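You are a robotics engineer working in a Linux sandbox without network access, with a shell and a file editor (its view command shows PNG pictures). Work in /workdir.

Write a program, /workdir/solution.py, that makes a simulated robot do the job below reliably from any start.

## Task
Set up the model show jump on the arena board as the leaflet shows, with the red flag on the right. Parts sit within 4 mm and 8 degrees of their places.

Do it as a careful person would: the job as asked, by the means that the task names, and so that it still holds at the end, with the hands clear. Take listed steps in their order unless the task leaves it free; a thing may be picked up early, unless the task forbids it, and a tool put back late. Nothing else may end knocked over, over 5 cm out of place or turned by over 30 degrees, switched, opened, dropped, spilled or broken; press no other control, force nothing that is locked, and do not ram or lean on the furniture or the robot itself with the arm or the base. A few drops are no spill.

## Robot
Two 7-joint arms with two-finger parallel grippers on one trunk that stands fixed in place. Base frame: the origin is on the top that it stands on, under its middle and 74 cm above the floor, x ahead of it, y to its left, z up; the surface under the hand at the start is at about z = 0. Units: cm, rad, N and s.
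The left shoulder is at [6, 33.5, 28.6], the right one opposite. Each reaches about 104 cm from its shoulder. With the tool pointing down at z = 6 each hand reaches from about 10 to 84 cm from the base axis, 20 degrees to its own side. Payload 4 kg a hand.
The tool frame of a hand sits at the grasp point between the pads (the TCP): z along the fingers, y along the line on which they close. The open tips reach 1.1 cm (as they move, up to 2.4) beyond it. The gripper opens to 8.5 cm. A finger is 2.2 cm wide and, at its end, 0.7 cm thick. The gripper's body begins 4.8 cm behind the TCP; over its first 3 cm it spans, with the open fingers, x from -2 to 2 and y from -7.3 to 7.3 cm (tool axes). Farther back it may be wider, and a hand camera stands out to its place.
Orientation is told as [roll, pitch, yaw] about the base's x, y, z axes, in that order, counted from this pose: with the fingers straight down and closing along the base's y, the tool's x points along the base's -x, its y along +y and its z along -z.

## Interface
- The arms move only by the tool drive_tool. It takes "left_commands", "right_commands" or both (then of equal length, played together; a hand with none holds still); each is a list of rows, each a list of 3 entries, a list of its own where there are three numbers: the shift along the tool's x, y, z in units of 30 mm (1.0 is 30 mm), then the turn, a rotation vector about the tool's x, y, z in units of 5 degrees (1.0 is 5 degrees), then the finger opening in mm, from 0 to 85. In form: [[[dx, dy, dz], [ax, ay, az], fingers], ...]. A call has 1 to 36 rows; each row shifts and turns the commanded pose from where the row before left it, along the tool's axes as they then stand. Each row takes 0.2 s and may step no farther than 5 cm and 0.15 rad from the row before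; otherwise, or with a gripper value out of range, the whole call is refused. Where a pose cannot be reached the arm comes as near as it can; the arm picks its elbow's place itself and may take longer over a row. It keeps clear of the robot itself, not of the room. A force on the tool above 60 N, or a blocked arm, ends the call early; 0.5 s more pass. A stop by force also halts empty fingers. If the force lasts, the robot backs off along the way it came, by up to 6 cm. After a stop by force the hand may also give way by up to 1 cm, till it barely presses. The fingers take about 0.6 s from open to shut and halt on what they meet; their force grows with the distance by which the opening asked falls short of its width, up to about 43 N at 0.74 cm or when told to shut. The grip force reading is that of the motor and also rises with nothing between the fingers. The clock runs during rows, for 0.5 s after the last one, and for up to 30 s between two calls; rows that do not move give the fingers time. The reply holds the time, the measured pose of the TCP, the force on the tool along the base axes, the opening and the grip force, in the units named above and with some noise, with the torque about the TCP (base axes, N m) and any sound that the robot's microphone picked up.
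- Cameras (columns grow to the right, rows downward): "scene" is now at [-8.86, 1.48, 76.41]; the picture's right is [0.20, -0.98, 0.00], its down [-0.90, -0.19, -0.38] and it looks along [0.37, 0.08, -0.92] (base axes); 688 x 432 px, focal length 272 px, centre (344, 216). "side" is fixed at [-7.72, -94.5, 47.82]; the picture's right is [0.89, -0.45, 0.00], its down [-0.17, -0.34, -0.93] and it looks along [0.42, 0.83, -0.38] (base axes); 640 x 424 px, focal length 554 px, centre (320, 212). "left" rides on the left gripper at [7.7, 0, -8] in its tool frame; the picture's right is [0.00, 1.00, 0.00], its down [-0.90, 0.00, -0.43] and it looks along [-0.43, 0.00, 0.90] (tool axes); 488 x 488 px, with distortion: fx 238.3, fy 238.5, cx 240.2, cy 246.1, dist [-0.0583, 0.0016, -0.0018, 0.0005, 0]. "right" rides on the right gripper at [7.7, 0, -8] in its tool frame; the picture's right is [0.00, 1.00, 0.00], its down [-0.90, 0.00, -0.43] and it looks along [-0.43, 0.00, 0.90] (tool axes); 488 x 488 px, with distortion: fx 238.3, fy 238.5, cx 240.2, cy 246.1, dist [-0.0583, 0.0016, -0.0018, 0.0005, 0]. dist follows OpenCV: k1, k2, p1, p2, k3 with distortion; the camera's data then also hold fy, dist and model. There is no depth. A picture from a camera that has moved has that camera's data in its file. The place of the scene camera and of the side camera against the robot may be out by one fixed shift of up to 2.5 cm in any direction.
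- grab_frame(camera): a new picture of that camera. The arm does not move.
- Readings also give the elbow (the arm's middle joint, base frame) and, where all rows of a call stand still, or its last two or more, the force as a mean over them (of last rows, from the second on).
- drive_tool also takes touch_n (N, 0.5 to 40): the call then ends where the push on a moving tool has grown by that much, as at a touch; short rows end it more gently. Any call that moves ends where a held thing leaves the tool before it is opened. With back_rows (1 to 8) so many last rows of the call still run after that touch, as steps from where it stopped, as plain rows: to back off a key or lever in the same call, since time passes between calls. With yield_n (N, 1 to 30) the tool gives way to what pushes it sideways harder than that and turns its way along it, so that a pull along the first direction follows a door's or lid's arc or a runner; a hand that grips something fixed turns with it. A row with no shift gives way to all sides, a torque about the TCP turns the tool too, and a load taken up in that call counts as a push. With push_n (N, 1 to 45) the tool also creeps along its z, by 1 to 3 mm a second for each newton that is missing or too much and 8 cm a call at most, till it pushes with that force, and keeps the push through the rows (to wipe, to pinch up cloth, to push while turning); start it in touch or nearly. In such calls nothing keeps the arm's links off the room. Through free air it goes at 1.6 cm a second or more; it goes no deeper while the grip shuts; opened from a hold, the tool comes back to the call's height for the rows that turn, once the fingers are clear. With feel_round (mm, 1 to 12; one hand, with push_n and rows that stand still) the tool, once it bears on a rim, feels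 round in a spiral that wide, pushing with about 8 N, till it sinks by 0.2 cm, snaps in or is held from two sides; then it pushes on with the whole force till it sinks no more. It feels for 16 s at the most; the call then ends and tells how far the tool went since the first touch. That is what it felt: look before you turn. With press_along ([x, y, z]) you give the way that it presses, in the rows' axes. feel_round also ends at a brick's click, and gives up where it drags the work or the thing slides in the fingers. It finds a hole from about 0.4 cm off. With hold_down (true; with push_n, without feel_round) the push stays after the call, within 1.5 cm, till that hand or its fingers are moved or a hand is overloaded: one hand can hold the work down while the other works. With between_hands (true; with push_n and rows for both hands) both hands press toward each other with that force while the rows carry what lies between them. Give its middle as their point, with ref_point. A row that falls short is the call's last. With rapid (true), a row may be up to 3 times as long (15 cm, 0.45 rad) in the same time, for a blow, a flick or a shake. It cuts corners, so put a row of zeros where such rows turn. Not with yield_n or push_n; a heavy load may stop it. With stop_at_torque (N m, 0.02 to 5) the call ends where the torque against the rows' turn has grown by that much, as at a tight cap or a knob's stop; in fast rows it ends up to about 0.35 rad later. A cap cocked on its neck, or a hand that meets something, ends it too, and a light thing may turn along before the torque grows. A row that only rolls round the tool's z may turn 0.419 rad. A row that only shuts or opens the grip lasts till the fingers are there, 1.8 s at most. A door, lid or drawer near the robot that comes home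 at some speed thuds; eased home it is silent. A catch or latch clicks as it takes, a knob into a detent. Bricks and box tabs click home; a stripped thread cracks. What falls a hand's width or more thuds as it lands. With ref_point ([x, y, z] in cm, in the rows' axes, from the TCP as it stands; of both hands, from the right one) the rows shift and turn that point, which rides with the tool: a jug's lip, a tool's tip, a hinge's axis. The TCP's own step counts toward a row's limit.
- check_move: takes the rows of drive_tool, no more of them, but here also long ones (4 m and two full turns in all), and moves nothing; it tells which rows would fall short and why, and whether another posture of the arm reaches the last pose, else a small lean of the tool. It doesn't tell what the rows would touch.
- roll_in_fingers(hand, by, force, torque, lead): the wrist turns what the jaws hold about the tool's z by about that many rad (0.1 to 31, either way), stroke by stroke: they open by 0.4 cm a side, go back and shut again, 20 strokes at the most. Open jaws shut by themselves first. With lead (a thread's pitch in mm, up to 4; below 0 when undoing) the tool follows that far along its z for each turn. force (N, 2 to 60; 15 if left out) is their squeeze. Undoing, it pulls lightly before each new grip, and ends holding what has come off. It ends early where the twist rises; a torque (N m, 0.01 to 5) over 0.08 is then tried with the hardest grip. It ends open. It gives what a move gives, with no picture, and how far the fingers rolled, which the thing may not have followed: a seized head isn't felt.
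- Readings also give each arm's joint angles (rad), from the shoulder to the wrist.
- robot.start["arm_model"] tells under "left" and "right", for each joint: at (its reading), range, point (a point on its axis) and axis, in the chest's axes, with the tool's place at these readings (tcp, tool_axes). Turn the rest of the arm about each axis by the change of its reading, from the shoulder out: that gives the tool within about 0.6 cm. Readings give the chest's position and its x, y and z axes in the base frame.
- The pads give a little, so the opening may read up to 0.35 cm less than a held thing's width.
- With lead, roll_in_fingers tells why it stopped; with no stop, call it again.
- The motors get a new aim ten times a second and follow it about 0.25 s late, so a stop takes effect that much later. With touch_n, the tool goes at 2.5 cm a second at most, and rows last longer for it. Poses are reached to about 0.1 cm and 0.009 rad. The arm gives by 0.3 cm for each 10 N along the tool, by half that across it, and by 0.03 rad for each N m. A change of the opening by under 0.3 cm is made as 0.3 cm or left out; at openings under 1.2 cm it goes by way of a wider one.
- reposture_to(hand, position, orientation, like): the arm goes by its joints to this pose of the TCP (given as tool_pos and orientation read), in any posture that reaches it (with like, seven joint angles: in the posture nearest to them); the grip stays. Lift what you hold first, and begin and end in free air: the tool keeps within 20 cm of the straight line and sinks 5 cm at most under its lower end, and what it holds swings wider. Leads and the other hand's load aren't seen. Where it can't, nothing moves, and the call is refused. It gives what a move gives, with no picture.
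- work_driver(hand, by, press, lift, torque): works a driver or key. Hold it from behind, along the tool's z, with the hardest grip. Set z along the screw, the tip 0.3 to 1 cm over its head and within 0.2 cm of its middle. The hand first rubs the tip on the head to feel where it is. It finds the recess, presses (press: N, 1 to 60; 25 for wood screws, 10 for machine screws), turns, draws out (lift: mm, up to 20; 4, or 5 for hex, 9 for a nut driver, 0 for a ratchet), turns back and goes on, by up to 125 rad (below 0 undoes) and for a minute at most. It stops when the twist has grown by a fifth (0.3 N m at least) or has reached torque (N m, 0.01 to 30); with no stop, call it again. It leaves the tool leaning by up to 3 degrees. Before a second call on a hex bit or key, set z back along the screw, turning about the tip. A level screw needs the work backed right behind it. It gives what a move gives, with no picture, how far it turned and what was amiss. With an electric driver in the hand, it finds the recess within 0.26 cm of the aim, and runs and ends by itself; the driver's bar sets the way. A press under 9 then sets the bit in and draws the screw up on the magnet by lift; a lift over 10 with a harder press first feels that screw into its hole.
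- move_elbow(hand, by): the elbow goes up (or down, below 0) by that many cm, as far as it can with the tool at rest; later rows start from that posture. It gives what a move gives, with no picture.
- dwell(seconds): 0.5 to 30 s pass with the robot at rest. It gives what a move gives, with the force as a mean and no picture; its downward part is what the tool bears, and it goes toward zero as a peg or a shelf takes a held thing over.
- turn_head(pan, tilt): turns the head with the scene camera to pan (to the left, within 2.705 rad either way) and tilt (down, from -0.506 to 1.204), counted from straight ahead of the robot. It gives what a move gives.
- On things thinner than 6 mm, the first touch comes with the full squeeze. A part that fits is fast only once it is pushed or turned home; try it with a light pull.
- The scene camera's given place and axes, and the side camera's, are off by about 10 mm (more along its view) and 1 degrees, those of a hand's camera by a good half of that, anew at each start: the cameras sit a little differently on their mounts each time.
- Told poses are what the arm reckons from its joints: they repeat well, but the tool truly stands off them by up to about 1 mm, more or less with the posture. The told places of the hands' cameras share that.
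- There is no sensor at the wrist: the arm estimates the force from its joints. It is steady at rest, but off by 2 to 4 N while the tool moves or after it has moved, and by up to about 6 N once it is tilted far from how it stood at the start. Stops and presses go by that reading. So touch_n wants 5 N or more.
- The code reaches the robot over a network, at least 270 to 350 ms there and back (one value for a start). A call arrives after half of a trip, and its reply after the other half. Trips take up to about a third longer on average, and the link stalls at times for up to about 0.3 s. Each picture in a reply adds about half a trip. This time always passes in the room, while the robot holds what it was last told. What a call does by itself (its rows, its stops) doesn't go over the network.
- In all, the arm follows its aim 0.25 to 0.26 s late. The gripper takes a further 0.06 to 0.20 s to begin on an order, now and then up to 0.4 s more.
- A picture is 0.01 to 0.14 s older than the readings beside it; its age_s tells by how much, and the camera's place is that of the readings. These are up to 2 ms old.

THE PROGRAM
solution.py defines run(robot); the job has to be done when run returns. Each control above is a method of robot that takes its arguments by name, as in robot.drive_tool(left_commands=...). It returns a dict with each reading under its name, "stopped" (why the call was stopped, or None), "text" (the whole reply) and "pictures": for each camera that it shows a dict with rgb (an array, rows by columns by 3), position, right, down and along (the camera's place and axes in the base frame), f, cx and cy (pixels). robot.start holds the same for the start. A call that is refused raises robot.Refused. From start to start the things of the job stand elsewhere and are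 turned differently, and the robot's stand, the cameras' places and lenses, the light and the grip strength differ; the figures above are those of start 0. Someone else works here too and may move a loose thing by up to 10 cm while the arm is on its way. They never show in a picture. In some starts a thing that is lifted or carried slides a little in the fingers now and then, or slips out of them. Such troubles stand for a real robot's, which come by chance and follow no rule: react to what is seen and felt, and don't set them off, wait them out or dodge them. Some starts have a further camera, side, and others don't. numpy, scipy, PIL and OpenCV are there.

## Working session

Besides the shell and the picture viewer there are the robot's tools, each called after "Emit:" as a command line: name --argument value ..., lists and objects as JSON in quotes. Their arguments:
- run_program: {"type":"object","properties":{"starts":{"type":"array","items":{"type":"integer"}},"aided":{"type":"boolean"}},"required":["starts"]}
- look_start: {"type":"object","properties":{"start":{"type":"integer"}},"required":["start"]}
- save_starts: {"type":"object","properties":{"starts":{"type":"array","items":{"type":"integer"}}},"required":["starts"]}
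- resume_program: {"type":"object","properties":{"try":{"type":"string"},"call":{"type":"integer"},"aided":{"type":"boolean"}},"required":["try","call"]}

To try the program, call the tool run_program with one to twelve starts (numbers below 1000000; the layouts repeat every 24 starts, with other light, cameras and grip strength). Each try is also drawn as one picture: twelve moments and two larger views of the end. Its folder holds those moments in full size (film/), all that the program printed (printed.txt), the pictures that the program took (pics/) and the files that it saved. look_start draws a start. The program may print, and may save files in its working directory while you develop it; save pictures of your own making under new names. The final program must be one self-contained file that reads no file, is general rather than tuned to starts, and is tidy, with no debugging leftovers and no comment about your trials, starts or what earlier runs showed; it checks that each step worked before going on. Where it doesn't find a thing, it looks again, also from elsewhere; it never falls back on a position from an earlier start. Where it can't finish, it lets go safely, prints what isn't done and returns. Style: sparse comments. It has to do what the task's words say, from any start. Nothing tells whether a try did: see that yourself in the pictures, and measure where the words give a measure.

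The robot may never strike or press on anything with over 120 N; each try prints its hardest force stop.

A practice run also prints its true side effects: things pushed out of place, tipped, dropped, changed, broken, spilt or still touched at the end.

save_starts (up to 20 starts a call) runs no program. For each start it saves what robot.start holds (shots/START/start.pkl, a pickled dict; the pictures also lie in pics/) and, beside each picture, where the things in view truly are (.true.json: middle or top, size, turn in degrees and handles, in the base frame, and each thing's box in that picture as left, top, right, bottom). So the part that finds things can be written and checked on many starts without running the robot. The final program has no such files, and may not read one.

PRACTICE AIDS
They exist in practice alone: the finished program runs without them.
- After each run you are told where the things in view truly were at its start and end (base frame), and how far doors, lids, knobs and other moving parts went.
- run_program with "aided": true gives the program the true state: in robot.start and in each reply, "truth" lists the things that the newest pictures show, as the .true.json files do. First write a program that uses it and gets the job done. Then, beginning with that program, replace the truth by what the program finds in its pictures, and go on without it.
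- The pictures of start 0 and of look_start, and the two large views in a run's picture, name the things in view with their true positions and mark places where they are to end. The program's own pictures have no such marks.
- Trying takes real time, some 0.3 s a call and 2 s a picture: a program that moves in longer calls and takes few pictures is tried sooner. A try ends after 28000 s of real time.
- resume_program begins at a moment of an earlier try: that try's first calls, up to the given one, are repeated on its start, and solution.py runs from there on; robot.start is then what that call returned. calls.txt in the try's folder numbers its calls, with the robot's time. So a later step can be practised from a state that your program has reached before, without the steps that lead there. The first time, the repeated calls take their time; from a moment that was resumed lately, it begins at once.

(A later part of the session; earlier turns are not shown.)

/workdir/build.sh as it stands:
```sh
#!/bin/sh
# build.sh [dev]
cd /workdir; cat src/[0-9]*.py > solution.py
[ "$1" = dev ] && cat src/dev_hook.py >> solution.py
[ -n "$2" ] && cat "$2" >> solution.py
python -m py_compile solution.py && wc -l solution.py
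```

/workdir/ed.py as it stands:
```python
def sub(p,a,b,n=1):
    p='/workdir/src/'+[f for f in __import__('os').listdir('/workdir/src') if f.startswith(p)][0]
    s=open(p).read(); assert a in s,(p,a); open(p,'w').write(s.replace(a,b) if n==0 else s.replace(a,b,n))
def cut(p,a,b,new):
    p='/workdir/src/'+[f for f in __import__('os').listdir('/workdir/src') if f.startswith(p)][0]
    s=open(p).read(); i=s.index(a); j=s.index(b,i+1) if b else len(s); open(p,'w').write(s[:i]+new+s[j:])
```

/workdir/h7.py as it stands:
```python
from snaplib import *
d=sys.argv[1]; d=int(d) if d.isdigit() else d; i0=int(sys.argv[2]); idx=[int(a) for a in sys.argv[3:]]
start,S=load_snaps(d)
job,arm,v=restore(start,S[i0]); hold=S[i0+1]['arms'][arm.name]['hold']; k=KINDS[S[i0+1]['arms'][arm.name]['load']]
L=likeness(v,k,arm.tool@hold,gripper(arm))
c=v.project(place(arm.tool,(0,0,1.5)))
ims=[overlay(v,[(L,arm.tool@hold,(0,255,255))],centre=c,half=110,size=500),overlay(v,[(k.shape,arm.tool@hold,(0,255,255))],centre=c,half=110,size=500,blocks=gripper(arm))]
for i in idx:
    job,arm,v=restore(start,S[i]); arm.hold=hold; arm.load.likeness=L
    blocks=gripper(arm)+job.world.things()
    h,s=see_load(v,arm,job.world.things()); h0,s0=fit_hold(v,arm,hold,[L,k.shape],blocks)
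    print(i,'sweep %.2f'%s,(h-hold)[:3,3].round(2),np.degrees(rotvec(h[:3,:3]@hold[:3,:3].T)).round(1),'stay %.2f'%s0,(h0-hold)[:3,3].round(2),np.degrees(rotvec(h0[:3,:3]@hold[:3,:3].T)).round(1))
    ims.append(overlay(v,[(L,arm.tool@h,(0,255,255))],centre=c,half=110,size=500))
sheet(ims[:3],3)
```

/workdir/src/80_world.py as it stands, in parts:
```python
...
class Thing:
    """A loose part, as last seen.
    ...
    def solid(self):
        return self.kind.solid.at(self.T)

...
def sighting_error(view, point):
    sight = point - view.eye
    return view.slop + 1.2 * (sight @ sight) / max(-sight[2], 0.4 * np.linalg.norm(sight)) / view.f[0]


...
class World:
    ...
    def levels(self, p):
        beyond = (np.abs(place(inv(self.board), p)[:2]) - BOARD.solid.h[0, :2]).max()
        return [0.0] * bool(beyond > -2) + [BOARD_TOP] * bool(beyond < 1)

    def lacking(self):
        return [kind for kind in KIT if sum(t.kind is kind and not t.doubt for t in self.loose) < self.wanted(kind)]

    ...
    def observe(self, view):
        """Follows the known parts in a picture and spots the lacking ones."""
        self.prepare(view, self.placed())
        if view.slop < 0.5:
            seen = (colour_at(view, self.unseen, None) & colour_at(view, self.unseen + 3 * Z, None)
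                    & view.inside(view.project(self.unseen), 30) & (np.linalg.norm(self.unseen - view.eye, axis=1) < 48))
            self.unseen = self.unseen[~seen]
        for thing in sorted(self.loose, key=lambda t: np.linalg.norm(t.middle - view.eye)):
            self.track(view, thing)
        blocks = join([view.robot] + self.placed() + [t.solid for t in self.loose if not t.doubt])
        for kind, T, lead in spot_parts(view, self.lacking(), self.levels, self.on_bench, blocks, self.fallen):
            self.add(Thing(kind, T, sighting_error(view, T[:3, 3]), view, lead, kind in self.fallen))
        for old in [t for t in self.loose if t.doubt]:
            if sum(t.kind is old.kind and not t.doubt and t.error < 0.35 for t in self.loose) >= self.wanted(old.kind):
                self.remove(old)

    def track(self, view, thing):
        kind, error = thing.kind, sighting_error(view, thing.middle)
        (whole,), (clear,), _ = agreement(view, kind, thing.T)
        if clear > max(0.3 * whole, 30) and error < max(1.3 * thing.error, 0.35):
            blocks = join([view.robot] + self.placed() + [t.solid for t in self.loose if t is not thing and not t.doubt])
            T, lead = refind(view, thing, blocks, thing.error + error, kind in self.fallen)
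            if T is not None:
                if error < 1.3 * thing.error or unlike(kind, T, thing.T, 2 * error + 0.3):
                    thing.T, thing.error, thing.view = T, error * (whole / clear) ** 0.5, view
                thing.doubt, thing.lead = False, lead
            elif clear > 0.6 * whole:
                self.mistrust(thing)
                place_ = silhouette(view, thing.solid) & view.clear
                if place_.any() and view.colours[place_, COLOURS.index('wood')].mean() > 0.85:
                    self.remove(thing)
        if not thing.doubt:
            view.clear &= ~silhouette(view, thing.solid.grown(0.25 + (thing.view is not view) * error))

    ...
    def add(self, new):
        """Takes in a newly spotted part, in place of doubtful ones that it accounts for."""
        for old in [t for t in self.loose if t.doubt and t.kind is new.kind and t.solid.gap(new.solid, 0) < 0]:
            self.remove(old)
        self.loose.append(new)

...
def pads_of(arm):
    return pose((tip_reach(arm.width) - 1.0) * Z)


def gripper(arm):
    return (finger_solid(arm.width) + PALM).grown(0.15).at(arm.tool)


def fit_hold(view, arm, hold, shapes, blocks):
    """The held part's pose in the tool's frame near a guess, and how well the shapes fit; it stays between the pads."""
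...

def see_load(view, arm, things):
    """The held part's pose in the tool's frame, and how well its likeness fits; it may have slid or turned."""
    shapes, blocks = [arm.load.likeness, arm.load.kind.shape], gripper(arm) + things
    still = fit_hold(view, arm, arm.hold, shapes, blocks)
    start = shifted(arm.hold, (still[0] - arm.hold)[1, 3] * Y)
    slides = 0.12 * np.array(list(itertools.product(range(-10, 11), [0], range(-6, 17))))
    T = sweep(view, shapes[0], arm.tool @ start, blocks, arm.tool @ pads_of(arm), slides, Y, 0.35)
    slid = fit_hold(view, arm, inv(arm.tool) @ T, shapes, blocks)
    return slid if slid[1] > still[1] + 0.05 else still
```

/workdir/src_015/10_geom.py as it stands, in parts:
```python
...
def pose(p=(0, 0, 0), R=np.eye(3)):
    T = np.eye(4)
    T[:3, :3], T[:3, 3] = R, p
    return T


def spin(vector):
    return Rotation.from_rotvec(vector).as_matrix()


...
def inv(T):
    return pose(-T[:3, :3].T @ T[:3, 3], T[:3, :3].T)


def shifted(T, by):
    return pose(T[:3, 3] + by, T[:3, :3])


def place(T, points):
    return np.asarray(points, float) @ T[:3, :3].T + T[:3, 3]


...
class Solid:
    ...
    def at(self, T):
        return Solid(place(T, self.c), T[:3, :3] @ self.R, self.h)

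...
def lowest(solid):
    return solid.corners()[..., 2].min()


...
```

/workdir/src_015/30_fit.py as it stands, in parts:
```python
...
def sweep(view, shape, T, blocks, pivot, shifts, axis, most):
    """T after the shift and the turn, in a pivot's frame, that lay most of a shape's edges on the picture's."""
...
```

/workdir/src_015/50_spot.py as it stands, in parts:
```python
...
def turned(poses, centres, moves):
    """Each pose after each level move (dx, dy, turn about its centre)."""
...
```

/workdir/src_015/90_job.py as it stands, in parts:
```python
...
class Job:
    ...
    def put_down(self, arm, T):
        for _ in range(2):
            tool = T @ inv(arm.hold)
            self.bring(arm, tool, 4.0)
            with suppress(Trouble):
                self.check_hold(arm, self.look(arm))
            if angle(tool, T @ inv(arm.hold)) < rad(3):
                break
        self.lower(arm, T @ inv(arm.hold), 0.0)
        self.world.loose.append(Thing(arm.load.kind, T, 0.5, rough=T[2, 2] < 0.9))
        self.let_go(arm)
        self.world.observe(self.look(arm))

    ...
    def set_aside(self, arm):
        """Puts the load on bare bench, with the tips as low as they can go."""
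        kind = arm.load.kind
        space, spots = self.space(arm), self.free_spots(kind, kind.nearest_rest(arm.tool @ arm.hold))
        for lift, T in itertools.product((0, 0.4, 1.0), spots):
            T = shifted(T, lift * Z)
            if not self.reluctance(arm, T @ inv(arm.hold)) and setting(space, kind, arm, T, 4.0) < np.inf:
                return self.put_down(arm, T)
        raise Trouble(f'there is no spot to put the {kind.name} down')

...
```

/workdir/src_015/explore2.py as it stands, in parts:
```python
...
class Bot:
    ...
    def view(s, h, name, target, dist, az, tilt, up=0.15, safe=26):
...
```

```bash
cd /workdir && cat src/50_spot.py src/55_tumble.py; cat ed.py; cat src/dev_drop.py
```

```text
# ---------------------------------------------------------------- spotting things by colour and shape

def ramp(x, low, high):
    return np.clip((x - low) / (high - low), 0, 1)


def colour_maps(view, board=None):
    """How well each pixel fits each of COLOURS, judged against the bench's wood."""
    log = np.log(cv2.GaussianBlur(view.rgb, (0, 0), 0.6) + 4)
    u, v, light = log[..., 0] - log[..., 1], log[..., 2] - log[..., 1], log[..., 1]
    wood = (u > 0.08) & (u < 0.42) & (v < -0.2) & (light > 4)
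    if not wood.any():
        return np.zeros(wood.shape + (len(COLOURS),), np.float32)
    bench = wood if board is None else wood & ~silhouette(view, board)
    bench = bench if bench.sum() > 2000 else wood
    u, v = u - np.median(u[bench]), v - np.median(v[bench])
    near = [cv2.blur(cv2.blur(a.astype(np.float32), (61, 61)), (61, 61)) for a in (light * wood, wood)]
    light = light - (near[0] + 0.02 * np.median(light[wood])) / (near[1] + 0.02)
    grey = v - u
    red = ramp(u + 0.3 * v, 0.09, 0.19) * ramp(u, -0.02, 0.08)
    green = ramp(-u - v, 0.06, 0.2) * ramp(-u, 0.08, 0.18) * ramp(-light, 0, 0.2)
    blue = ramp(grey - 0.3 * light, 0.58, 0.76) * ramp(v, 0.3, 0.45)
    pale = ramp(grey + 0.25 * np.maximum(light, 0), 0.22, 0.36)
    white = pale * ramp(light, -0.5, -0.2)
    black = ramp(0.4 * ramp(grey, 0.1, 0.4) - light, 0.5, 0.8) * (1 - red) * (1 - green) * (1 - ramp(grey, 0.6, 0.8))
    wood = (1 - red) * (1 - green) * (1 - pale) * (1 - black)
    board = ramp(-cv2.GaussianBlur(u + 0.25 * v, (0, 0), 1.2), 0.015, 0.04)
    return np.dstack([red, green, blue, white, black, wood * board, wood * (1 - board), wood, 1 - wood]).astype('f')


def silhouette(view, solid):
    mask = np.zeros(view.size[::-1], np.uint8)
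    lines = place(inv(view.T), box_lines(solid)).reshape(-1, 12, 2, 3)
    t = np.linspace(0, 1, 12)[:, None, None, None]
    points = (lines[:, :, 0] * (1 - t) + lines[:, :, 1] * t).transpose(1, 0, 2, 3).reshape(len(lines), -1, 3)
    for p, uv in zip(points, view.pixels(points)):
        if (p[:, 2] > 0.5).sum() > 2:
            cv2.fillConvexPoly(mask, cv2.convexHull(np.rint(uv[p[:, 2] > 0.5]).astype(np.int32)), 1)
    return mask > 0


def agreement(view, kind, poses, colour=None):
    """For each pose, the pixels that the thing would fill, those in clear view and those of the right colour."""
    chosen = slice(None) if colour is None else kind.colours == colour
    M = (inv(view.T) @ np.reshape(poses, (-1, 4, 4))).astype('f')
    turn = M[:, :3, :3].transpose(0, 2, 1)
    p = kind.points[chosen] @ turn + M[:, None, :3, 3]
    facing = -(kind.areas[chosen] @ turn * p).sum(2)
    grazing = 0.15 * np.linalg.norm(kind.areas[chosen], axis=1) * p[..., 2]
    area = facing * (facing > grazing) * view.f[0] ** 2 / np.maximum(p[..., 2], 3) ** 3
    uv = view.pixels(p)
    u, v = np.rint(np.clip(uv, 0, view.size - 1)).astype(int).transpose(2, 0, 1)
    clear = area * (view.inside(uv) & view.clear[v, u] & (p[..., 2] > 3))
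    return area.sum(1), clear.sum(1), (clear * view.colours[v, u, kind.colours[chosen]]).sum(1)


def merit(view, kind, poses):
    batches = [agreement(view, kind, poses[i:i + 1500]) for i in range(0, len(poses), 1500)]
    whole, clear, right = np.concatenate(batches, 1)
    return right - 0.45 * clear


def turned(poses, centres, moves):
    """Each pose after each level move (dx, dy, turn about its centre)."""
    R = turns(Z, moves[:, 2])
    T = np.tile(np.eye(4), (len(poses), len(moves), 1, 1))
    T[..., :3, :3] = R @ poses[:, None, :3, :3]
    T[..., :3, 3] = np.einsum('mij,nj->nmi', R, poses[:, :3, 3] - centres) + centres[:, None] + moves * [1, 1, 0]
    return T


def best_unlike(kind, poses, merits, count, by):
    chosen = []
    for T in poses[np.argsort(-merits)[:300]]:
        if len(chosen) < count and all(unlike(kind, T, other, by) for other in chosen):
            chosen.append(T)
    return np.array(chosen)


def climb(view, kind, poses, keep, steps):
    """Slides and turns the best few unlike poses until their colours fit best."""
    poses = best_unlike(kind, poses, merit(view, kind, poses), keep, 1.5 * steps[0])
    moves = np.array(list(itertools.product((0, -1, 1), repeat=3))) * [1, 1, 1.3 / max(kind.radius, 4)]
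    for step in steps:
        tried = turned(poses, poses[:, :3, :3] @ kind.middle + poses[:, :3, 3], moves * step)
        merits = merit(view, kind, tried.reshape(-1, 4, 4)).reshape(len(poses), -1)
        poses = tried[np.arange(len(poses)), merits.argmax(1)]
    return poses, merits.max(1)


def unlike(kind, A, B, by):
    """Whether two poses put some corner of the thing farther apart than by."""
    corners = place(A, kind.corners)
    return all(np.abs(corners - place(B @ S, kind.corners)).max() > by for S in kind.alike)


def settle(view, kind, T, blocks, slack=1.0, lean=0.004, rise=0.1):
    """Fits a thing that rests near T to the picture's edges; gives its pose and how well it fits."""
    middle = place(T, kind.middle)
    scale = view.f[0] / np.linalg.norm(middle - view.eye)

    def moved(x):
        return pose(middle) @ nudge(x) @ pose(-middle) @ T

    sigma = [slack, slack, rise + 10 * lean, lean, lean, 1.5 * slack / max(kind.radius, 4)]
    reaches = np.maximum(np.array([0.7, 0.45, 0.3, 0.15, 0, 0]) * min(slack * scale, 14), [2.5, 2.5, 2, 2, 1.5, 1.5])
    fit = fit_edges([(view, kind.shape, blocks)], lambda x: [inv(view.T) @ moved(x)], sigma, reaches)
    return moved(fit.x), fit.score[0]


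def misfits(view, kind, poses, clear):
    """How badly each pose explains the picture, if faces that look the same way have one shade; weighted by size.

    Where a pose puts flowers, any shades will do, at a fixed cost.
    """
    uv = view.project(np.vstack([place(T, kind.corners) for T in poses]))
    low, high = np.clip(uv.min(0) - 4, 0, view.size - 9), np.clip(uv.max(0) + 4, 8, view.size - 1)
    step = max(np.sqrt((high - low).prod()) / (56 if kind.radius < 4 else 90), 0.4)
    grid = np.stack(np.meshgrid(*(np.arange(a, b, step) for a, b in zip(low, high))), -1)
    ways, faces = view.rays(grid), []
    for T in poses:
        hit, points, normals = (kind.solid if kind is PLANTER else kind.shape.solid).cast(place(inv(T), view.eye), ways @ T[:3, :3])
        faces.append((hit * (1 + np.abs(normals).argmax(1) + 3 * kind.colour_of(points))).reshape(grid.shape[:2]))
    used = cv2.dilate(np.any(faces, 0).astype(np.uint8), np.ones((2 * int(2.5 / step) + 1,) * 2)) > 0
    used &= view.sample(clear.astype('f'), grid) > 0.99
    if used.sum() < 40:
        return np.zeros(len(poses))
    shades, errors = np.log(view.sample(view.tone, grid)[used] + 10), []
    for face in faces:
        A = np.column_stack([cv2.GaussianBlur((face == i).astype('f'), (0, 0), 0.9 / step)[used] for i in np.union1d(face, [0])])
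        A = np.column_stack([A, A[:, :1] * (grid[used] - low) / (high - low)])
        rest = shades - A @ np.linalg.lstsq(A, shades, rcond=1e-3)[0]
        error = np.sqrt((rest ** 2).sum(1) + 0.001)
        errors.append(np.where(face[used] > 3 * COLOURS.index('other'), 0.25, error).mean())
    return np.log(errors) * min(np.sqrt(used.sum() / 900) * step, 1.5)


def differs(A, B):
    return angle(A, B) > 0.8 or apart(A, B) > 3.5


def lead_of(kind, poses, costs):
    """By how much the cheapest pose beats those that really differ from it."""
    best = poses[costs.argmin()]
    others = [cost for cost, T in zip(costs, poses) if all(differs(T, best @ S) for S in kind.alike)]
    return min(min(others, default=np.inf) - costs.min(), 1.0)


def best_fit(view, kind, poses, blocks, slack, fallen, known=None):
    """The best of some rough poses and their rivals once settled, its edges' fit, and its lead over the rivals.

    The lead that a known thing has from earlier pictures counts for the poses that agree with it.
    """
    def costs():
        earlier = [known.lead * differs(T, known.T) if known else 0 for T, _ in fits]
        sunk = [max(-0.25 - view.slop - lowest(kind.solid.at(T)), 0) for T, _ in fits]
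        return misfits(view, kind, [T for T, _ in fits], view.clear) + earlier + sunk

    lean = 0.03 if fallen and (known is None or known.rough) else 0.004
    fits = [settle(view, kind, T, blocks, slack, lean) for T in poses]
    fits += [settle(view, kind, T, blocks, 0.3, lean) for T in rivals(kind, fits[costs().argmin()][0], fallen)]
    cost = costs()
    T, edges = fits[cost.argmin()]
    return T, edges, lead_of(kind, [T for T, _ in fits], cost)


def looks_right(view, kind, T, shown, edges=0.0):
    """Whether that share of the thing is in clear view with its colours in place; well-fitting edges excuse shade."""
    (whole,), (clear,), (right,) = agreement(view, kind, T)
    needed = np.interp(edges, (0.55, 0.8), (0.66, 0.28))
    if clear < max(shown * whole, 25) or right < needed * clear:
        return False
    parts = [agreement(view, kind, T, colour) for colour in set(kind.colours)]
    return all(good[0] > min(needed, 0.4) * seen[0] - 3 - 0.01 * clear for _, seen, good in parts)


def level_poses(xs, ys, yaws):
    moves = np.array(list(itertools.product(xs, ys, yaws)), float)
    return turned(np.eye(4)[None], np.zeros((1, 3)), moves)[0]


def bench_grid(step, reach=90):
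    span = np.arange(-reach, reach + 1, step)
    grid = np.array(list(itertools.product(span, span, [0.0])))
    return grid[(np.linalg.norm(grid, axis=1) < reach) & (grid[:, 0] > -30)]


def colour_at(view, points, colour):
    """A colour's fit at points; 0 where they are out of clear view."""
    p = place(inv(view.T), points)
    uv = view.pixels(p)
    u, v = np.moveaxis(np.rint(np.clip(uv, 0, view.size - 1)).astype(int), -1, 0)
    clear = view.inside(uv) & view.clear[v, u] & (p[..., 2] > 3)
    return clear if colour is None else clear * view.colours[v, u, COLOURS.index(colour)]


def find_board(view, blocks, rise=0.1, near=None):
    """The board, anywhere or near a pose; rise is the doubt about the camera's height."""
    grid = bench_grid(2.5, 70)
    grid = grid[colour_at(view, grid + BOARD_TOP * Z, 'board') > 0.3]
    if near is not None:
        grid = grid[np.linalg.norm(grid - near[:3, 3], axis=1) < 13]
    poses = [] if near is None else [near]
    if len(grid):
        tried = np.concatenate([pose(p) @ level_poses([0], [0], rad(np.arange(0, 180, 10))) for p in grid])
        tried, merits = climb(view, BOARD, tried, 3, (1.5, 1.5, 0.8, 0.5))
        poses += list(tried[merits > 0.7 * merits.max()])
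    fits = [settle(view, BOARD, T @ S, blocks, 1.5, 0.004 + 0.008 * rise, rise) for T in poses for S in QUARTERS[::2]]
    T, score = max(fits, key=lambda fit: fit[1], default=(None, 0))
    return T if score > 0.5 else None


def fit_mount(views, boards, known=None):
    """How a camera sits off its told pose, and the board's pose, from the board as each view shows it."""
    start = flat(*boards[-1][:2, 3], 0, heading(boards[-1])) if known is None else known
    sigma = np.array([1.0] * 3 + [0.015] * 3 + ([2, 2, 0.03, 0.05] if known is None else [1e-3] * 4))
    corners = BOARD.corners[1::2]

    def poses(x):
        return [inv(view.told @ nudge(x)) @ start @ flat(*x[6:]) for view in views]

    def miss(x):
        off = [place(M, corners) - place(inv(view.T) @ T, corners) for M, view, T in zip(poses(x), views, boards)]
        return np.append(np.ravel(off) / 0.1, x / sigma)

    x = least_squares(miss, np.zeros(10), loss='soft_l1', x_scale=sigma).x
    sights = [(view, BOARD.shape, view.robot) for view in views]
    fit = fit_edges(sights, lambda more: poses(x + more), sigma, [4, 3, 2, 2, 1.5])
    x = x + fit.x
    for view in views:
        view.T = view.told @ nudge(x)
    board = start @ flat(*x[6:])
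    return nudge(x), flat(*board[:2, 3], 0, heading(board))


def best_border(view, poses, outer, inner, beyond=()):
    """The pose with the most pairs of points that have wood at the outer and none at the inner or beyond."""
    counts = []
    for batch in np.array_split(poses, len(poses) // 3000 + 1):
        a, b, *more = (p @ batch[:, :3, :3].transpose(0, 2, 1) + batch[:, None, :3, 3] for p in (outer, inner, *beyond))
        strays = sum(colour_at(view, p, 'wood') for p in [b] + more)
        counts.append((colour_at(view, a, 'wood') * colour_at(view, b, 'other') - strays).sum(1))
    counts = np.concatenate(counts)
    return poses[counts.argmax()], counts.max()


def find_house(view, near=None):
    """The house wall runs along the bench's far edge."""
    poses = level_poses([0], np.arange(30, 110, 1.0), [0])
    poses = np.concatenate([flat(0, 0, 0, rad(turn)) @ poses for turn in range(-170, -9)])
    if near is not None:
        poses = poses[np.linalg.norm(poses[:, :3, 3] - near[:3, 3], axis=1) < 8]
    line = np.outer(np.arange(-110, 111, 2.5), X)
    T, count = best_border(view, poses, line - 1.5 * Y, line + 1.5 * Y, [line + 6 * Y, line + 12 * Y])
    return T if count > 6 else None


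def find_leaflet(view, house, blocks, near=None):
    poses = house @ level_poses(np.arange(-80, 80, 1.5), np.arange(-42, -13, 1.5), rad(np.arange(-30, 31, 3)))
    if near is not None:
        poses = poses[np.linalg.norm(poses[:, :3, 3] - near[:3, 3], axis=1) < 10]
    up = LEAFLET.solid.R[0, :, 1]
    foot = np.outer(np.arange(-20, 21, 2.5), X)
    sides = [(s * 21.15 * X + t * up, s * 1.5 * X) for s in (1, -1) for t in np.arange(1, 14, 1.5)]
    outer = np.vstack([foot - 2 * Y] + [p + out for p, out in sides])
    inner = np.vstack([foot + 1.2 * up] + [p - out for p, out in sides])
    T, count = best_border(view, poses, outer, inner)
    return settle(view, LEAFLET, settle(view, LEAFLET, T, blocks, 2.5)[0], blocks, 1.0)[0] if count > 8 else None


def spot_parts(view, kinds, levels, allowed, blocks, fallen=()):
    """Parts that account for coloured patches in clear view, as (kind, pose, lead), the largest first."""
    found = []
    for colour in sorted({colour for kind in kinds for colour, _ in kind.marks}):
        mask = (view.colours[..., COLOURS.index(colour)] > 0.5) & view.clear
        _, _, stats, centres = cv2.connectedComponentsWithStats(mask.astype(np.uint8))
        for area, centre in zip(stats[1:, cv2.CC_STAT_AREA], centres[1:]):
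            ground = view.on_level(centre, 2.0)[0]
            size = area * (np.linalg.norm(ground - view.eye) / view.f[0]) ** 2
            if area < 4 or not 0.25 < size < 400 or not allowed(ground):
                continue
            for kind in kinds:
                poses = patch_poses(view, kind, colour, centre, levels(ground), kind in fallen)
                if not len(poses):
                    continue
                whole = agreement(view, kind, poses, COLOURS.index(colour))[0]
                poses = poses[(area < 1.8 * whole + 10) & (area > 0.03 * whole)]
                if len(poses):
                    keep = 10 if kind in fallen else 4
                    poses, merits = climb(view, kind, poses, keep, (1.4, 1.4, 0.7, 0.7, 0.35))
                    if kind in fallen and kind.radius > 4:
                        poses = np.concatenate([poses, propped(kind, poses[merits.argmax()], view.eye)])
                        poses, merits = climb(view, kind, poses, 6, (0.7, 0.7, 0.35))
                    if looks_right(view, kind, poses[merits.argmax()], 0.4, 0.7):
                        found.append((merits.max(), kind, poses[merits > 0.7 * merits.max()]))
    parts = []
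    for _, kind, poses in sorted(found, key=lambda f: -f[0]):
        shown = 0.8 if kind.radius < 4 else 0.45
        poses = [T for T in poses if looks_right(view, kind, T, shown, 0.7)]
        if poses:
            T, edges, lead = best_fit(view, kind, poses, blocks, 0.7, kind in fallen)
            free, busy = clutter(view, kind, T)
            sharp = edges > 0.72 and agreement(view, kind, T)[1][0] > 300
            distinct = sharp or (busy < 0.7 if kind.radius > 4 else free > 0.6 and busy < 0.16)
            if edges > 0.4 and distinct and looks_right(view, kind, T, shown, edges):
                parts.append((kind, T, lead))
                view.clear &= ~silhouette(view, kind.solid.at(T).grown(0.25))
    return parts


def clutter(view, kind, T):
    """The share of a ring round a thing that is in clear view, and the share of that which isn't bare wood."""
    solid = kind.solid.at(T)
    ring = silhouette(view, solid.grown(1.3)) & ~silhouette(view, solid.grown(0.5))
    clear = ring & view.clear
    return clear.sum() / max(ring.sum(), 1), view.colours[clear, COLOURS.index('other')].sum() / max(clear.sum(), 1)


def rivals(kind, T, fallen):
    """Poses that fill nearly the same outline."""
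    if kind in POLE.values():
        return [T @ pose(x * X) for x in (-7, 7)]
    if kind in STANDARD.values() and T[2, 2] > 0.9:
        return [T @ flat(0, 0, 0, turn) for turn in rad([30, -30])]
    pivot = pose(kind.middle * np.eye(3)[kind.long])
    pivot[2, 3] = kind.shape.solid.corners()[..., 2].max() / 2
    poses = [T]
    for R in Rotation.create_group('O').as_matrix():
        F = T @ pivot @ pose(R=R) @ inv(pivot)
        rests = any(rest[2] @ F[2, :3] > 0.9 for rest in (kind.rests if fallen else UPRIGHT))
        if abs(R[kind.long, kind.long]) > 0.9 and rests and all(angle(F, other @ S) > 0.1 for other in poses for S in kind.alike):
            poses.append(shifted(F, (lowest(kind.solid.at(T)) - lowest(kind.solid.at(F))) * Z))
    return poses[1:]


def patch_poses(view, kind, colour, pixel, levels, fallen):
    """Poses that would put one of a kind's marks at a pixel."""
    poses = [np.zeros((0, 4, 4))]
    yaws = np.arange(0, 2 * np.pi, min(0.39, 1.4 / kind.radius))
    for mark in (np.array(at, float) for c, at in kind.marks if c == colour):
        for R, level in itertools.product(kind.rests if fallen else UPRIGHT,
                                          levels + kind.levels if fallen else kind.levels or levels):
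            T = kind.resting(R, level)
            at = place(T, mark)
            T = shifted(T, view.on_level(pixel, at[2])[0] - at)
            poses.append(turned(T[None], place(T, mark)[None], np.outer(yaws, Z))[0])
    return np.concatenate(poses)


# ---------------------------------------------------------------- things that have fallen and may lie anyhow

def jolted(kind, T, moves):
    """A pose after each move: a shift, and a turn about the thing's middle."""
    R, middle = Rotation.from_rotvec(moves[:, 3:]).as_matrix(), place(T, kind.middle)
    poses = np.tile(np.eye(4), (len(moves), 1, 1))
    poses[:, :3, :3], poses[:, :3, 3] = R @ T[:3, :3], R @ (T[:3, 3] - middle) + middle + moves[:, :3]
    return poses


def propped(kind, T, eye):
    """Poses that lie along the same line as T when seen from the eye."""
    sight = unit(eye - place(T, kind.middle))
    normal = unit(np.cross(sight, T[:3, kind.long]))
    moves = [np.append(near * sight, turn * normal) for near in np.arange(-1.2, 9, 1.2) for turn in rad(np.arange(0, 360, 12))]
    return jolted(kind, T, np.array(moves))


def joint_merit(views, kind, poses):
    sunk = -(poses[:, 2, :3] @ kind.corners.T + poses[:, 2, 3:]).min(1)
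    merits = sum(merit(view, kind, poses) for view in views)
    return merits - np.abs(merits) * np.maximum(sunk - 0.5, 0)


def tumble(views, kind, T):
    """Moves a pose every way until its colours fit all the views best."""
    rng = np.random.default_rng(0)
    for spread in (1.2, 1.2, 0.8, 0.8, 0.6, 0.5, 0.4, 0.3, 0.2, 0.15):
        moves = rng.normal(0, spread, (60, 6)) * (rng.random((60, 6)) < 0.6) / np.repeat([1, max(kind.radius, 3)], 3)
        poses = np.append(jolted(kind, T, moves), [T], 0)
        T = poses[joint_merit(views, kind, poses).argmax()]
    return T


def rested(kind, T):
    """A pose tipped about the thing's middle onto its nearest rest; a pole is only rolled."""
    turn = Rotation.align_vectors([Z], [T[:3, :3] @ kind.nearest_rest(T)[2]])[0].as_rotvec()
    if kind in POLE.values():
        turn = -np.arctan2(T[2, 1], T[2, 2]) * T[:3, 0]
    return jolted(kind, T, np.append(np.zeros(3), turn)[None])[0]


def settle_jointly(views, kind, T, blocks, level=False):
    sigma = np.array([0.5] * 3 + [0.002 if level else 0.5 / max(kind.radius, 4)] * 2 + [0.5 / max(kind.radius, 4)])
    for reaches in ([5, 4, 3, 2.5], [2.5, 2, 1.5, 1.5]):
        fit = fit_edges([(view, kind.shape, view.robot + blocks) for view in views],
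                        lambda x: [inv(view.T) @ jolted(kind, T, x[None])[0] for view in views], sigma, reaches)
        T = jolted(kind, T, fit.x[None])[0]
    return rested(kind, T) if kind in POLE.values() else T, np.array(fit.score)


def triangulate(views, kind, guess, eye, blocks):
    """A thing's pose from several views and a guess as seen from the eye, its edges' fit in each, and its lead."""
    def costs():
        poses = [T for T, _ in fits]
        sunk = [max(-0.25 - lowest(kind.solid.at(T)), 0) for T in poses]
        return sum(misfits(view, kind, poses, view.clear) for view in views) + sunk

    poses = np.concatenate([propped(kind, T, eye) for T in [guess] + rivals(kind, guess, True)])
    starts = best_unlike(kind, poses, joint_merit(views, kind, poses), 6, 2.0)
    poses = np.array([tumble(views, kind, T) for T in starts])
    poses = best_unlike(kind, poses, joint_merit(views, kind, poses), 4, 0.6)
    fits = [settle_jointly(views, kind, T, blocks) for T in poses]
    best = fits[costs().argmin()][0]
    rolls = [best @ flat(0, 0, 0, rad(turn)) for turn in (30, -30)] if kind in STANDARD.values() else []
    fits += [settle_jointly(views, kind, T, blocks) for T in rolls or rivals(kind, best, True)]
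    fits.append(settle_jointly(views, kind, rested(kind, fits[costs().argmin()][0]), blocks, True))
    cost = costs()
    cost[-1] -= 0.15
    T, edges = fits[cost.argmin()]
    return T, edges, lead_of(kind, [T for T, _ in fits], cost)

def sub(p,a,b,n=1):
    p='/workdir/src/'+[f for f in __import__('os').listdir('/workdir/src') if f.startswith(p)][0]
    s=open(p).read(); assert a in s,(p,a); open(p,'w').write(s.replace(a,b) if n==0 else s.replace(a,b,n))
def cut(p,a,b,new):
    p='/workdir/src/'+[f for f in __import__('os').listdir('/workdir/src') if f.startswith(p)][0]
    s=open(p).read(); i=s.index(a); j=s.index(b,i+1) if b else len(s); open(p,'w').write(s[:i]+new+s[j:])


# ---- development only: lets parts fall on the way, to practise picking them up again
MAX_CLOCK = 3200
DROP = SimpleNamespace(rng=np.random.default_rng(int(time.time())), done={}, p=1.0, each=1, most=12,
                       kinds=['wall', 'red pole', 'blue pole', 'red flag', 'white flag'])
plain_call = Arm.call
def call(self, control, may_stop=False, **kw):
    key = self.name + '_commands'
    name = self.load and self.load.kind.name
    frames = [f.name for f in traceback.extract_stack()]
    if (name in DROP.kinds and key in kw and 'travel' in frames and 'fit_in' in frames and len(kw[key]) > 3 and DROP.done.get(name, 0) < DROP.each + (name == 'cup')
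            and sum(DROP.done.values()) < DROP.most and DROP.rng.random() < DROP.p):
        DROP.done[name] = DROP.done.get(name, 0) + 1
        n = int(DROP.rng.integers(1, max(2, min(28, int(0.8 * len(kw[key]))))))
        rows = kw[key][:n + 2]
        rows = rows[:n] + [[r[0], r[1], min(85, r[2] + 16)] for r in rows[n:]]
        rows += [[[0, 0, 0], [0, 0, 0], rows[-1][2]]] * 2 + [[[0, 0, 0], [0, 0, 0], rows[0][2]]] * 3
        note('DROP', name, 'row', n, 'of', len(kw[key]))
        kw[key] = rows
    return plain_call(self, control, may_stop, **kw)
Arm.call = call
```

```bash
cd /workdir && export OMP_NUM_THREADS=1 && cp -r src src_016 && python - <<'E'
from ed import *
sub('90',"""        self.world.loose.append(Thing(arm.load.kind, T, 0.5, rough=T[2, 2] < 0.9))
""","""        kind = arm.load.kind
        self.world.loose.append(Thing(kind, shifted(T, -lowest(kind.solid.at(T)) * Z), 0.5, rough=T[2, 2] < 0.9))
""")
sub('80',"""    def lacking(self):""","""    def grounded(self, kind, T, eye):
        \"\"\"A pose slid along its sight line onto the bench or the board, if it nearly rests there.\"\"\"
        middle = place(T, kind.middle)
        off = min((level - lowest(kind.solid.at(T)) for level in self.levels(middle)), key=abs)
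        return T if kind.levels or abs(off) > 0.35 else shifted(T, (middle - eye) * off / (middle - eye)[2])

    def lacking(self):""")
sub('80',"""            self.add(Thing(kind, T, sighting_error(view, T[:3, 3]), view, lead, kind in self.fallen))""",
"""            T = self.grounded(kind, T, view.eye)
            self.add(Thing(kind, T, sighting_error(view, T[:3, 3]), view, lead, kind in self.fallen))""")
sub('80',"""thing.T, thing.error, thing.view = T, error * (whole / clear) ** 0.5, view""",
"""thing.T, thing.error, thing.view = self.grounded(kind, T, view.eye), error * (whole / clear) ** 0.5, view""")
E
./build.sh dev; cat devlib.py truthlib.py | head -60; time python h7.py runs/021_start19 29 30 31 32 33 34 35; grep -v "drive\|repos\|observe" runs/021_start19/log.txt | sed -n 55,100p | cut -c1-170
```

```text
2435 solution.py
import pickle,time,glob,json,sys
for _f in sorted(glob.glob('/workdir/src/[0-9]*.py')): exec(compile(open(_f).read(),_f,'exec'))
np.set_printoptions(precision=3,suppress=True,linewidth=160)
def tool_of(st,h): return pose(st[h+'_tool_pos'],Rotation.from_euler('xyz',st[h+'_orientation']).as_matrix()@DOWN)
def overlay(view,items,centre=None,half=None,size=600,gamma=1.0,flip=True,blocks=None):
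    """items: (shape,T,colour)"""
    pts=[shown_edges(view,s,inv(view.T)@T,None if blocks is None else blocks.at(inv(view.T)))[1] for s,T,c in items]
    allp=np.vstack(pts) if pts else np.zeros((0,2))
    if centre is None: centre=(allp.min(0)+allp.max(0))/2 if len(allp) else view.size/2
    if half is None: half=np.ptp(allp,axis=0).max()/2+12 if len(allp) else 200
    k=size/(2*half); s=-1 if flip else 1
    A=np.array([[s*k,0,size/2-s*k*centre[0]],[0,s*k,size/2-s*k*centre[1]]])
    im=cv2.warpAffine((255*(view.rgb[...,::-1]/255)**gamma).astype(np.uint8),A,(size,size),flags=cv2.INTER_CUBIC)
    for p,(sh,T,c) in zip(pts,items):
        for u in p@A[:,:2].T+A[:,2]: cv2.circle(im,(int(u[0]*16),int(u[1]*16)),16,c,-1,cv2.LINE_AA,4)
    return im
def sheet(ims,n,name='v/a.png'):
    ims=list(ims)
    while len(ims)%n: ims.append(ims[0]*0)
    cv2.imwrite('/workdir/'+name,np.vstack([np.hstack(ims[i:i+n]) for i in range(0,len(ims),n)]))
def rectify(view,T,a,b,k,ticks=1.0,gamma=1.0):
    """plane z=0 of T; a,b spans of x,y; y up"""
    xs=np.arange(a[0],a[1],1/k); ys=np.arange(b[1],b[0],-1/k)
    A,B=np.meshgrid(xs,ys)
    uv=view.project(place(T,np.stack([A,B,0*A],-1))).astype(np.float32)
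    im=cv2.remap((255*(view.rgb[...,::-1]/255)**gamma).astype(np.uint8),uv[...,0],uv[...,1],cv2.INTER_CUBIC)
    for x in np.arange(np.ceil(a[0]/ticks),a[1]/ticks)*ticks:
        c=int(round((x-a[0])*k)); 
        if c<im.shape[1]: im[::4,c]=(255,0,255); cv2.putText(im,'%g'%x,(c,10),0,.35,(255,0,0))
    for y in np.arange(np.ceil(b[0]/ticks),b[1]/ticks)*ticks:
        c=int(round((b[1]-y)*k)); 
        if c<im.shape[0]: im[c,::4]=(255,0,255); cv2.putText(im,'%g'%y,(0,c),0,.35,(255,0,0))
    return im
def plan_view(items,size=500,k=3.0,c=(25,0)):
    """items: (solid,colour); top view"""
    im=np.full((size,size,3),255,np.uint8); P=lambda p:(int(size/2-k*(p[1]-c[1])),int(size/2-k*(p[0]-c[0])))
    for sol,col in items:
        for cs in sol.corners(): cv2.polylines(im,[cv2.convexHull(np.array([P(p) for p in cs]))],True,col,1)
    im[0]=0; im[:,0]=0
    return im
def job_view(job,extra=(),**kw):
    return plan_view([(job.world.things(),(0,120,0)),(job.world.fixtures(0),(128,128,128))]+[(a.body(),(255,0,0)) for a in job.arms]+[(s,(0,0,255)) for s in extra],**kw)
from devlib import *
from scipy.optimize import least_squares
def kind_of(n):
    return {'arena board':BOARD,'short standard':STANDARD['short'],'tall standard':STANDARD['tall'],'jump cup':CUP,'red striped pole':POLE['short'],'blue striped pole':POLE['tall'],'brick wall':WALL,'flower planter':PLANTER,'white flag':FLAG[-1],'red flag':FLAG[1]}.get(n)
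def true_pose(t):
    k=kind_of(t['name'])
    return flat(*t['centre'],rad(t['yaw']))@pose(-k.middle)
def robot_solids(st,kin,cam):
    out=[TRUNK]
    for h in HANDS:
        T=tool_of(st,h); w=st[h+'_grip_width']
        out+=[kin[h].base]
        out+=[(finger_solid(w)+PALM).at(T)] if h==cam else [hand_solid(w).at(T),kin[h].links(np.array(st[h+'_joint angles']))]
    return join(out)
def kin_of(d):
    chest=pose(d['chest position'],np.array(d['chest axes']).T)
    return {h:Kinematics(d['arm_model'][h],chest) for h in HANDS}
def load_start(s):
30 sweep 0.65 [ 0.02 -0.04 -0.04] [ 0.   0.2 -0. ] stay 0.65 [ 0.02 -0.04 -0.04] [ 0.   0.2 -0. ]
31 sweep 0.37 [ 0.05  0.01 -0.2 ] [-0.  18.3  0. ] stay 0.18 [-0.02  0.03 -0.03] [ 0. -0. -0.]
32 sweep 0.36 [-0.04 -0.    0.03] [ 0.  18.4 -0. ] stay 0.19 [-0.01  0.03 -0.02] [ 0. -0. -0.]
33 sweep 0.35 [ 0.   -0.09 -0.12] [ 0.  -0.1 -0. ] stay 0.27 [-0.02 -0.08 -0.01] [ 0.  0. -0.]
34 sweep 0.33 [-0.04 -0.07 -0.03] [-0. -0.  0.] stay 0.33 [-0.04 -0.07 -0.03] [-0. -0.  0.]
35 sweep 0.34 [-0.05 -0.08 -0.16] [-0.   0.2  0.1] stay 0.22 [-0.03 -0.06 -0.03] [ 0.  0. -0.]
77/298s PIC 27 left _run_code><module>>fit_in
77/298s see_board [25.11 15.59  0.02] y93.7 t0.1 (0.1s)
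77/298s see_slot ('the wall', True) (0.0s)
77/298s choose ('planter', '[42.85  4.25 -0.05] y77.6 t0.0', 'left', 'w', 6.0, '[42.85  4.25  2.63] y-12.4 t0.0', 'the left planter', 'cost 0.9') (0.3s)
79/303s PIC 28 left _run_code><module>>approach
79/303s choose ('planter', '[42.91  4.21 -0.02] y77.5 t0.0', 'left', 'w', 6.0, '[42.91  4.21  2.66] y-12.5 t0.0', 'the left planter', 'cost -0.1') (0.2s)
83/313s PIC 29 left <module>>take>study
83/313s grip fit 0.48 moved [-0.01 -0.01 -0.03] [ 0.  0. -0.]
83/313s likeness 244 (0.0s)
86/323s PIC 30 left <module>>fit_in>sight_slot
86/323s see_load ('score 0.65', 'moved', [0.02, -0.04, -0.04], [0.0, 0.2, -0.0]) (0.2s)
86/323s see_board [25.13 15.58  0.05] y93.8 t0.1 (0.1s)
86/323s sight_slot ('[30.97 11.    3.91] y-176.2 t0.0', 'off', [-0.1, -0.02, 3.43]) (0.3s)
88/326s PIC 31 left fit_in>poise>sight_slot
88/326s see_load ('score 0.36', 'moved', [-0.37, -0.03, 0.26], [-0.0, 18.3, 0.0]) (0.2s)
88/326s see_board [25.13 15.58  0.05] y93.8 t0.2 (0.1s)
88/326s sight_slot ('[30.97 11.    3.9 ] y-176.3 t0.1', 'off', [-0.1, 0.01, 1.72]) (0.4s)
90/329s PIC 32 left fit_in>poise>sight_slot
90/329s see_load ('score 0.40', 'moved', [-0.65, -0.07, 0.74], [0.0, 18.4, -0.0]) (0.2s)
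90/329s see_board [25.11 15.57  0.04] y93.8 t0.1 (0.1s)
90/329s sight_slot ('[29.28 10.95  4.27] y-176.3 t18.4', 'off', [0.64, -0.03, 0.99]) (0.3s)
92/333s PIC 33 left fit_in>poise>sight_slot
92/333s see_load ('score 0.37', 'moved', [-0.02, 0.01, -0.01], [0.0, -0.0, 0.0]) (0.2s)
92/333s see_board [25.04 15.6   0.04] y93.9 t0.0 (0.1s)
92/333s sight_slot ('[29.22 10.98  4.27] y-176.2 t18.5', 'off', [0.17, -0.05, 1.38]) (0.3s)
94/336s PIC 34 left <module>>fit_in>sight_slot
94/336s see_load ('score 0.33', 'moved', [-0.02, 0.0, -0.02], [0.0, 0.0, -0.0]) (0.2s)
94/336s see_board [25.05 15.62  0.07] y94.0 t0.0 (0.1s)
94/336s sight_slot ('[29.23 11.02  4.3 ] y-176.1 t18.5', 'off', [0.01, -0.06, 0.98]) (0.3s)
94/336s standing_off above 0.98 beside 0.06 (0.0s)
96/338s PIC 35 left fit_in>poise>sight_slot
96/338s see_load ('score 0.34', 'moved', [-0.03, 0.02, -0.03], [0.0, 0.0, -0.0]) (0.2s)
96/338s see_board [25.06 15.63  0.06] y94.0 t0.0 (0.1s)
96/338s sight_slot ('[29.24 11.03  4.29] y-176.1 t18.5', 'off', [-0.01, -0.06, 1.41]) (0.3s)
98/341s PIC 36 left <module>>fit_in>sight_slot
98/341s see_load ('score 0.35', 'moved', [-0.03, -0.01, -0.03], [0.0, 0.1, -0.0]) (0.2s)
98/341s see_board [25.06 15.67  0.06] y94.1 t0.1 (0.1s)
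98/341s sight_slot ('[29.25 11.06  4.29] y-176.0 t18.5', 'off', [-0.01, -0.05, 0.97]) (0.3s)
98/341s standing_off above 0.99 beside 0.05 (0.0s)
100/359s PIC 37 left <module>>fit_in>sight_slot
100/359s see_load ('score 0.34', 'moved', [0.02, -0.08, 0.03], [-0.0, 0.2, 0.0]) (0.2s)
100/359s see_board [25.06 15.74  0.05] y94.3 t0.0 (0.1s)
100/359s sight_slot ('[29.26 11.15  4.28] y-175.8 t18.5', 'off', [0.05, -0.13, 0.68]) (0.3s)
100/359s standing_off above 0.70 beside 0.14 (0.0s)
102/362s PIC 38 left fit_in>poise>sight_slot
102/362s see_load ('score 0.37', 'moved', [-0.34, -0.04, -0.1], [-0.0, 6.8, 0.0]) (0.2s)
real	0m2.462s
user	0m2.402s
sys	0m0.105s
```

```bash
cd /workdir && export OMP_NUM_THREADS=1 && python - <<'E'
from ed import *
cut('80',"def see_load(",None,'''def see_load(view, arm, things):
    """The held part's pose in the tool's frame, and how well its likeness fits; it may have slid or turned."""
    shapes, blocks, pads = [arm.load.likeness, arm.load.kind.shape], gripper(arm) + things, pads_of(arm)
    hold, fit = fit_hold(view, arm, arm.hold, shapes, blocks)
    start = inv(pads) @ shifted(arm.hold, (hold - arm.hold)[1, 3] * Y)
    slides = 0.12 * np.array(list(itertools.product(range(-10, 11), [0], range(-6, 17))))
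    for turn in (0, 0.65, -0.65, 1.3, -1.3):
        T = arm.tool @ pads @ pose(R=spin(turn * Y)) @ start
        T = sweep(view, shapes[bool(turn)], T, blocks, arm.tool @ pads, slides, Y, 0.35)
        slid, score = fit_hold(view, arm, inv(arm.tool) @ T, shapes[bool(turn):], blocks)
        if score > fit + (0.15 if turn else 0.05):
            hold, fit = slid, score
        if fit > 0.45:
            break
    return hold, fit
''')
E
time python h7.py runs/021_start19 29 31 32 33 34 35 36 37 38
```

```text
31 sweep 0.84 [-0.15  0.01  0.6 ] [ 0.  39.4 -0. ] stay 0.18 [-0.02  0.03 -0.03] [ 0. -0. -0.]
32 sweep 0.79 [-0.19  0.03  0.6 ] [ 0.  37.3 -0. ] stay 0.19 [-0.01  0.03 -0.02] [ 0. -0. -0.]
33 sweep 1.00 [ 2.25 -0.08 -0.21] [ 0.1 53.7 -0. ] stay 0.27 [-0.02 -0.08 -0.01] [ 0.  0. -0.]
34 sweep 1.00 [ 1.59 -0.07 -0.28] [ 0.  51.3 -0. ] stay 0.33 [-0.04 -0.07 -0.03] [-0. -0.  0.]
35 sweep 1.00 [ 2.13 -0.06 -0.2 ] [-0.1 53.5  0. ] stay 0.22 [-0.03 -0.06 -0.03] [ 0.  0. -0.]
36 sweep 1.00 [ 1.73 -0.01 -0.49] [-0.  51.1  0. ] stay 0.30 [-0.02 -0.01 -0.03] [ 0.  0. -0.]
37 sweep 1.00 [ 1.19 -0.06 -0.21] [-0.1 37.3  0.1] stay 0.35 [ 0.03 -0.06  0.03] [-0.  0.  0.]
38 sweep 1.00 [ 1.82  0.07 -0.28] [-0.  51.1  0. ] stay 0.27 [0.03 0.06 0.03] [-0.  0.  0.]
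real	0m3.835s
user	0m3.752s
sys	0m0.151s
```

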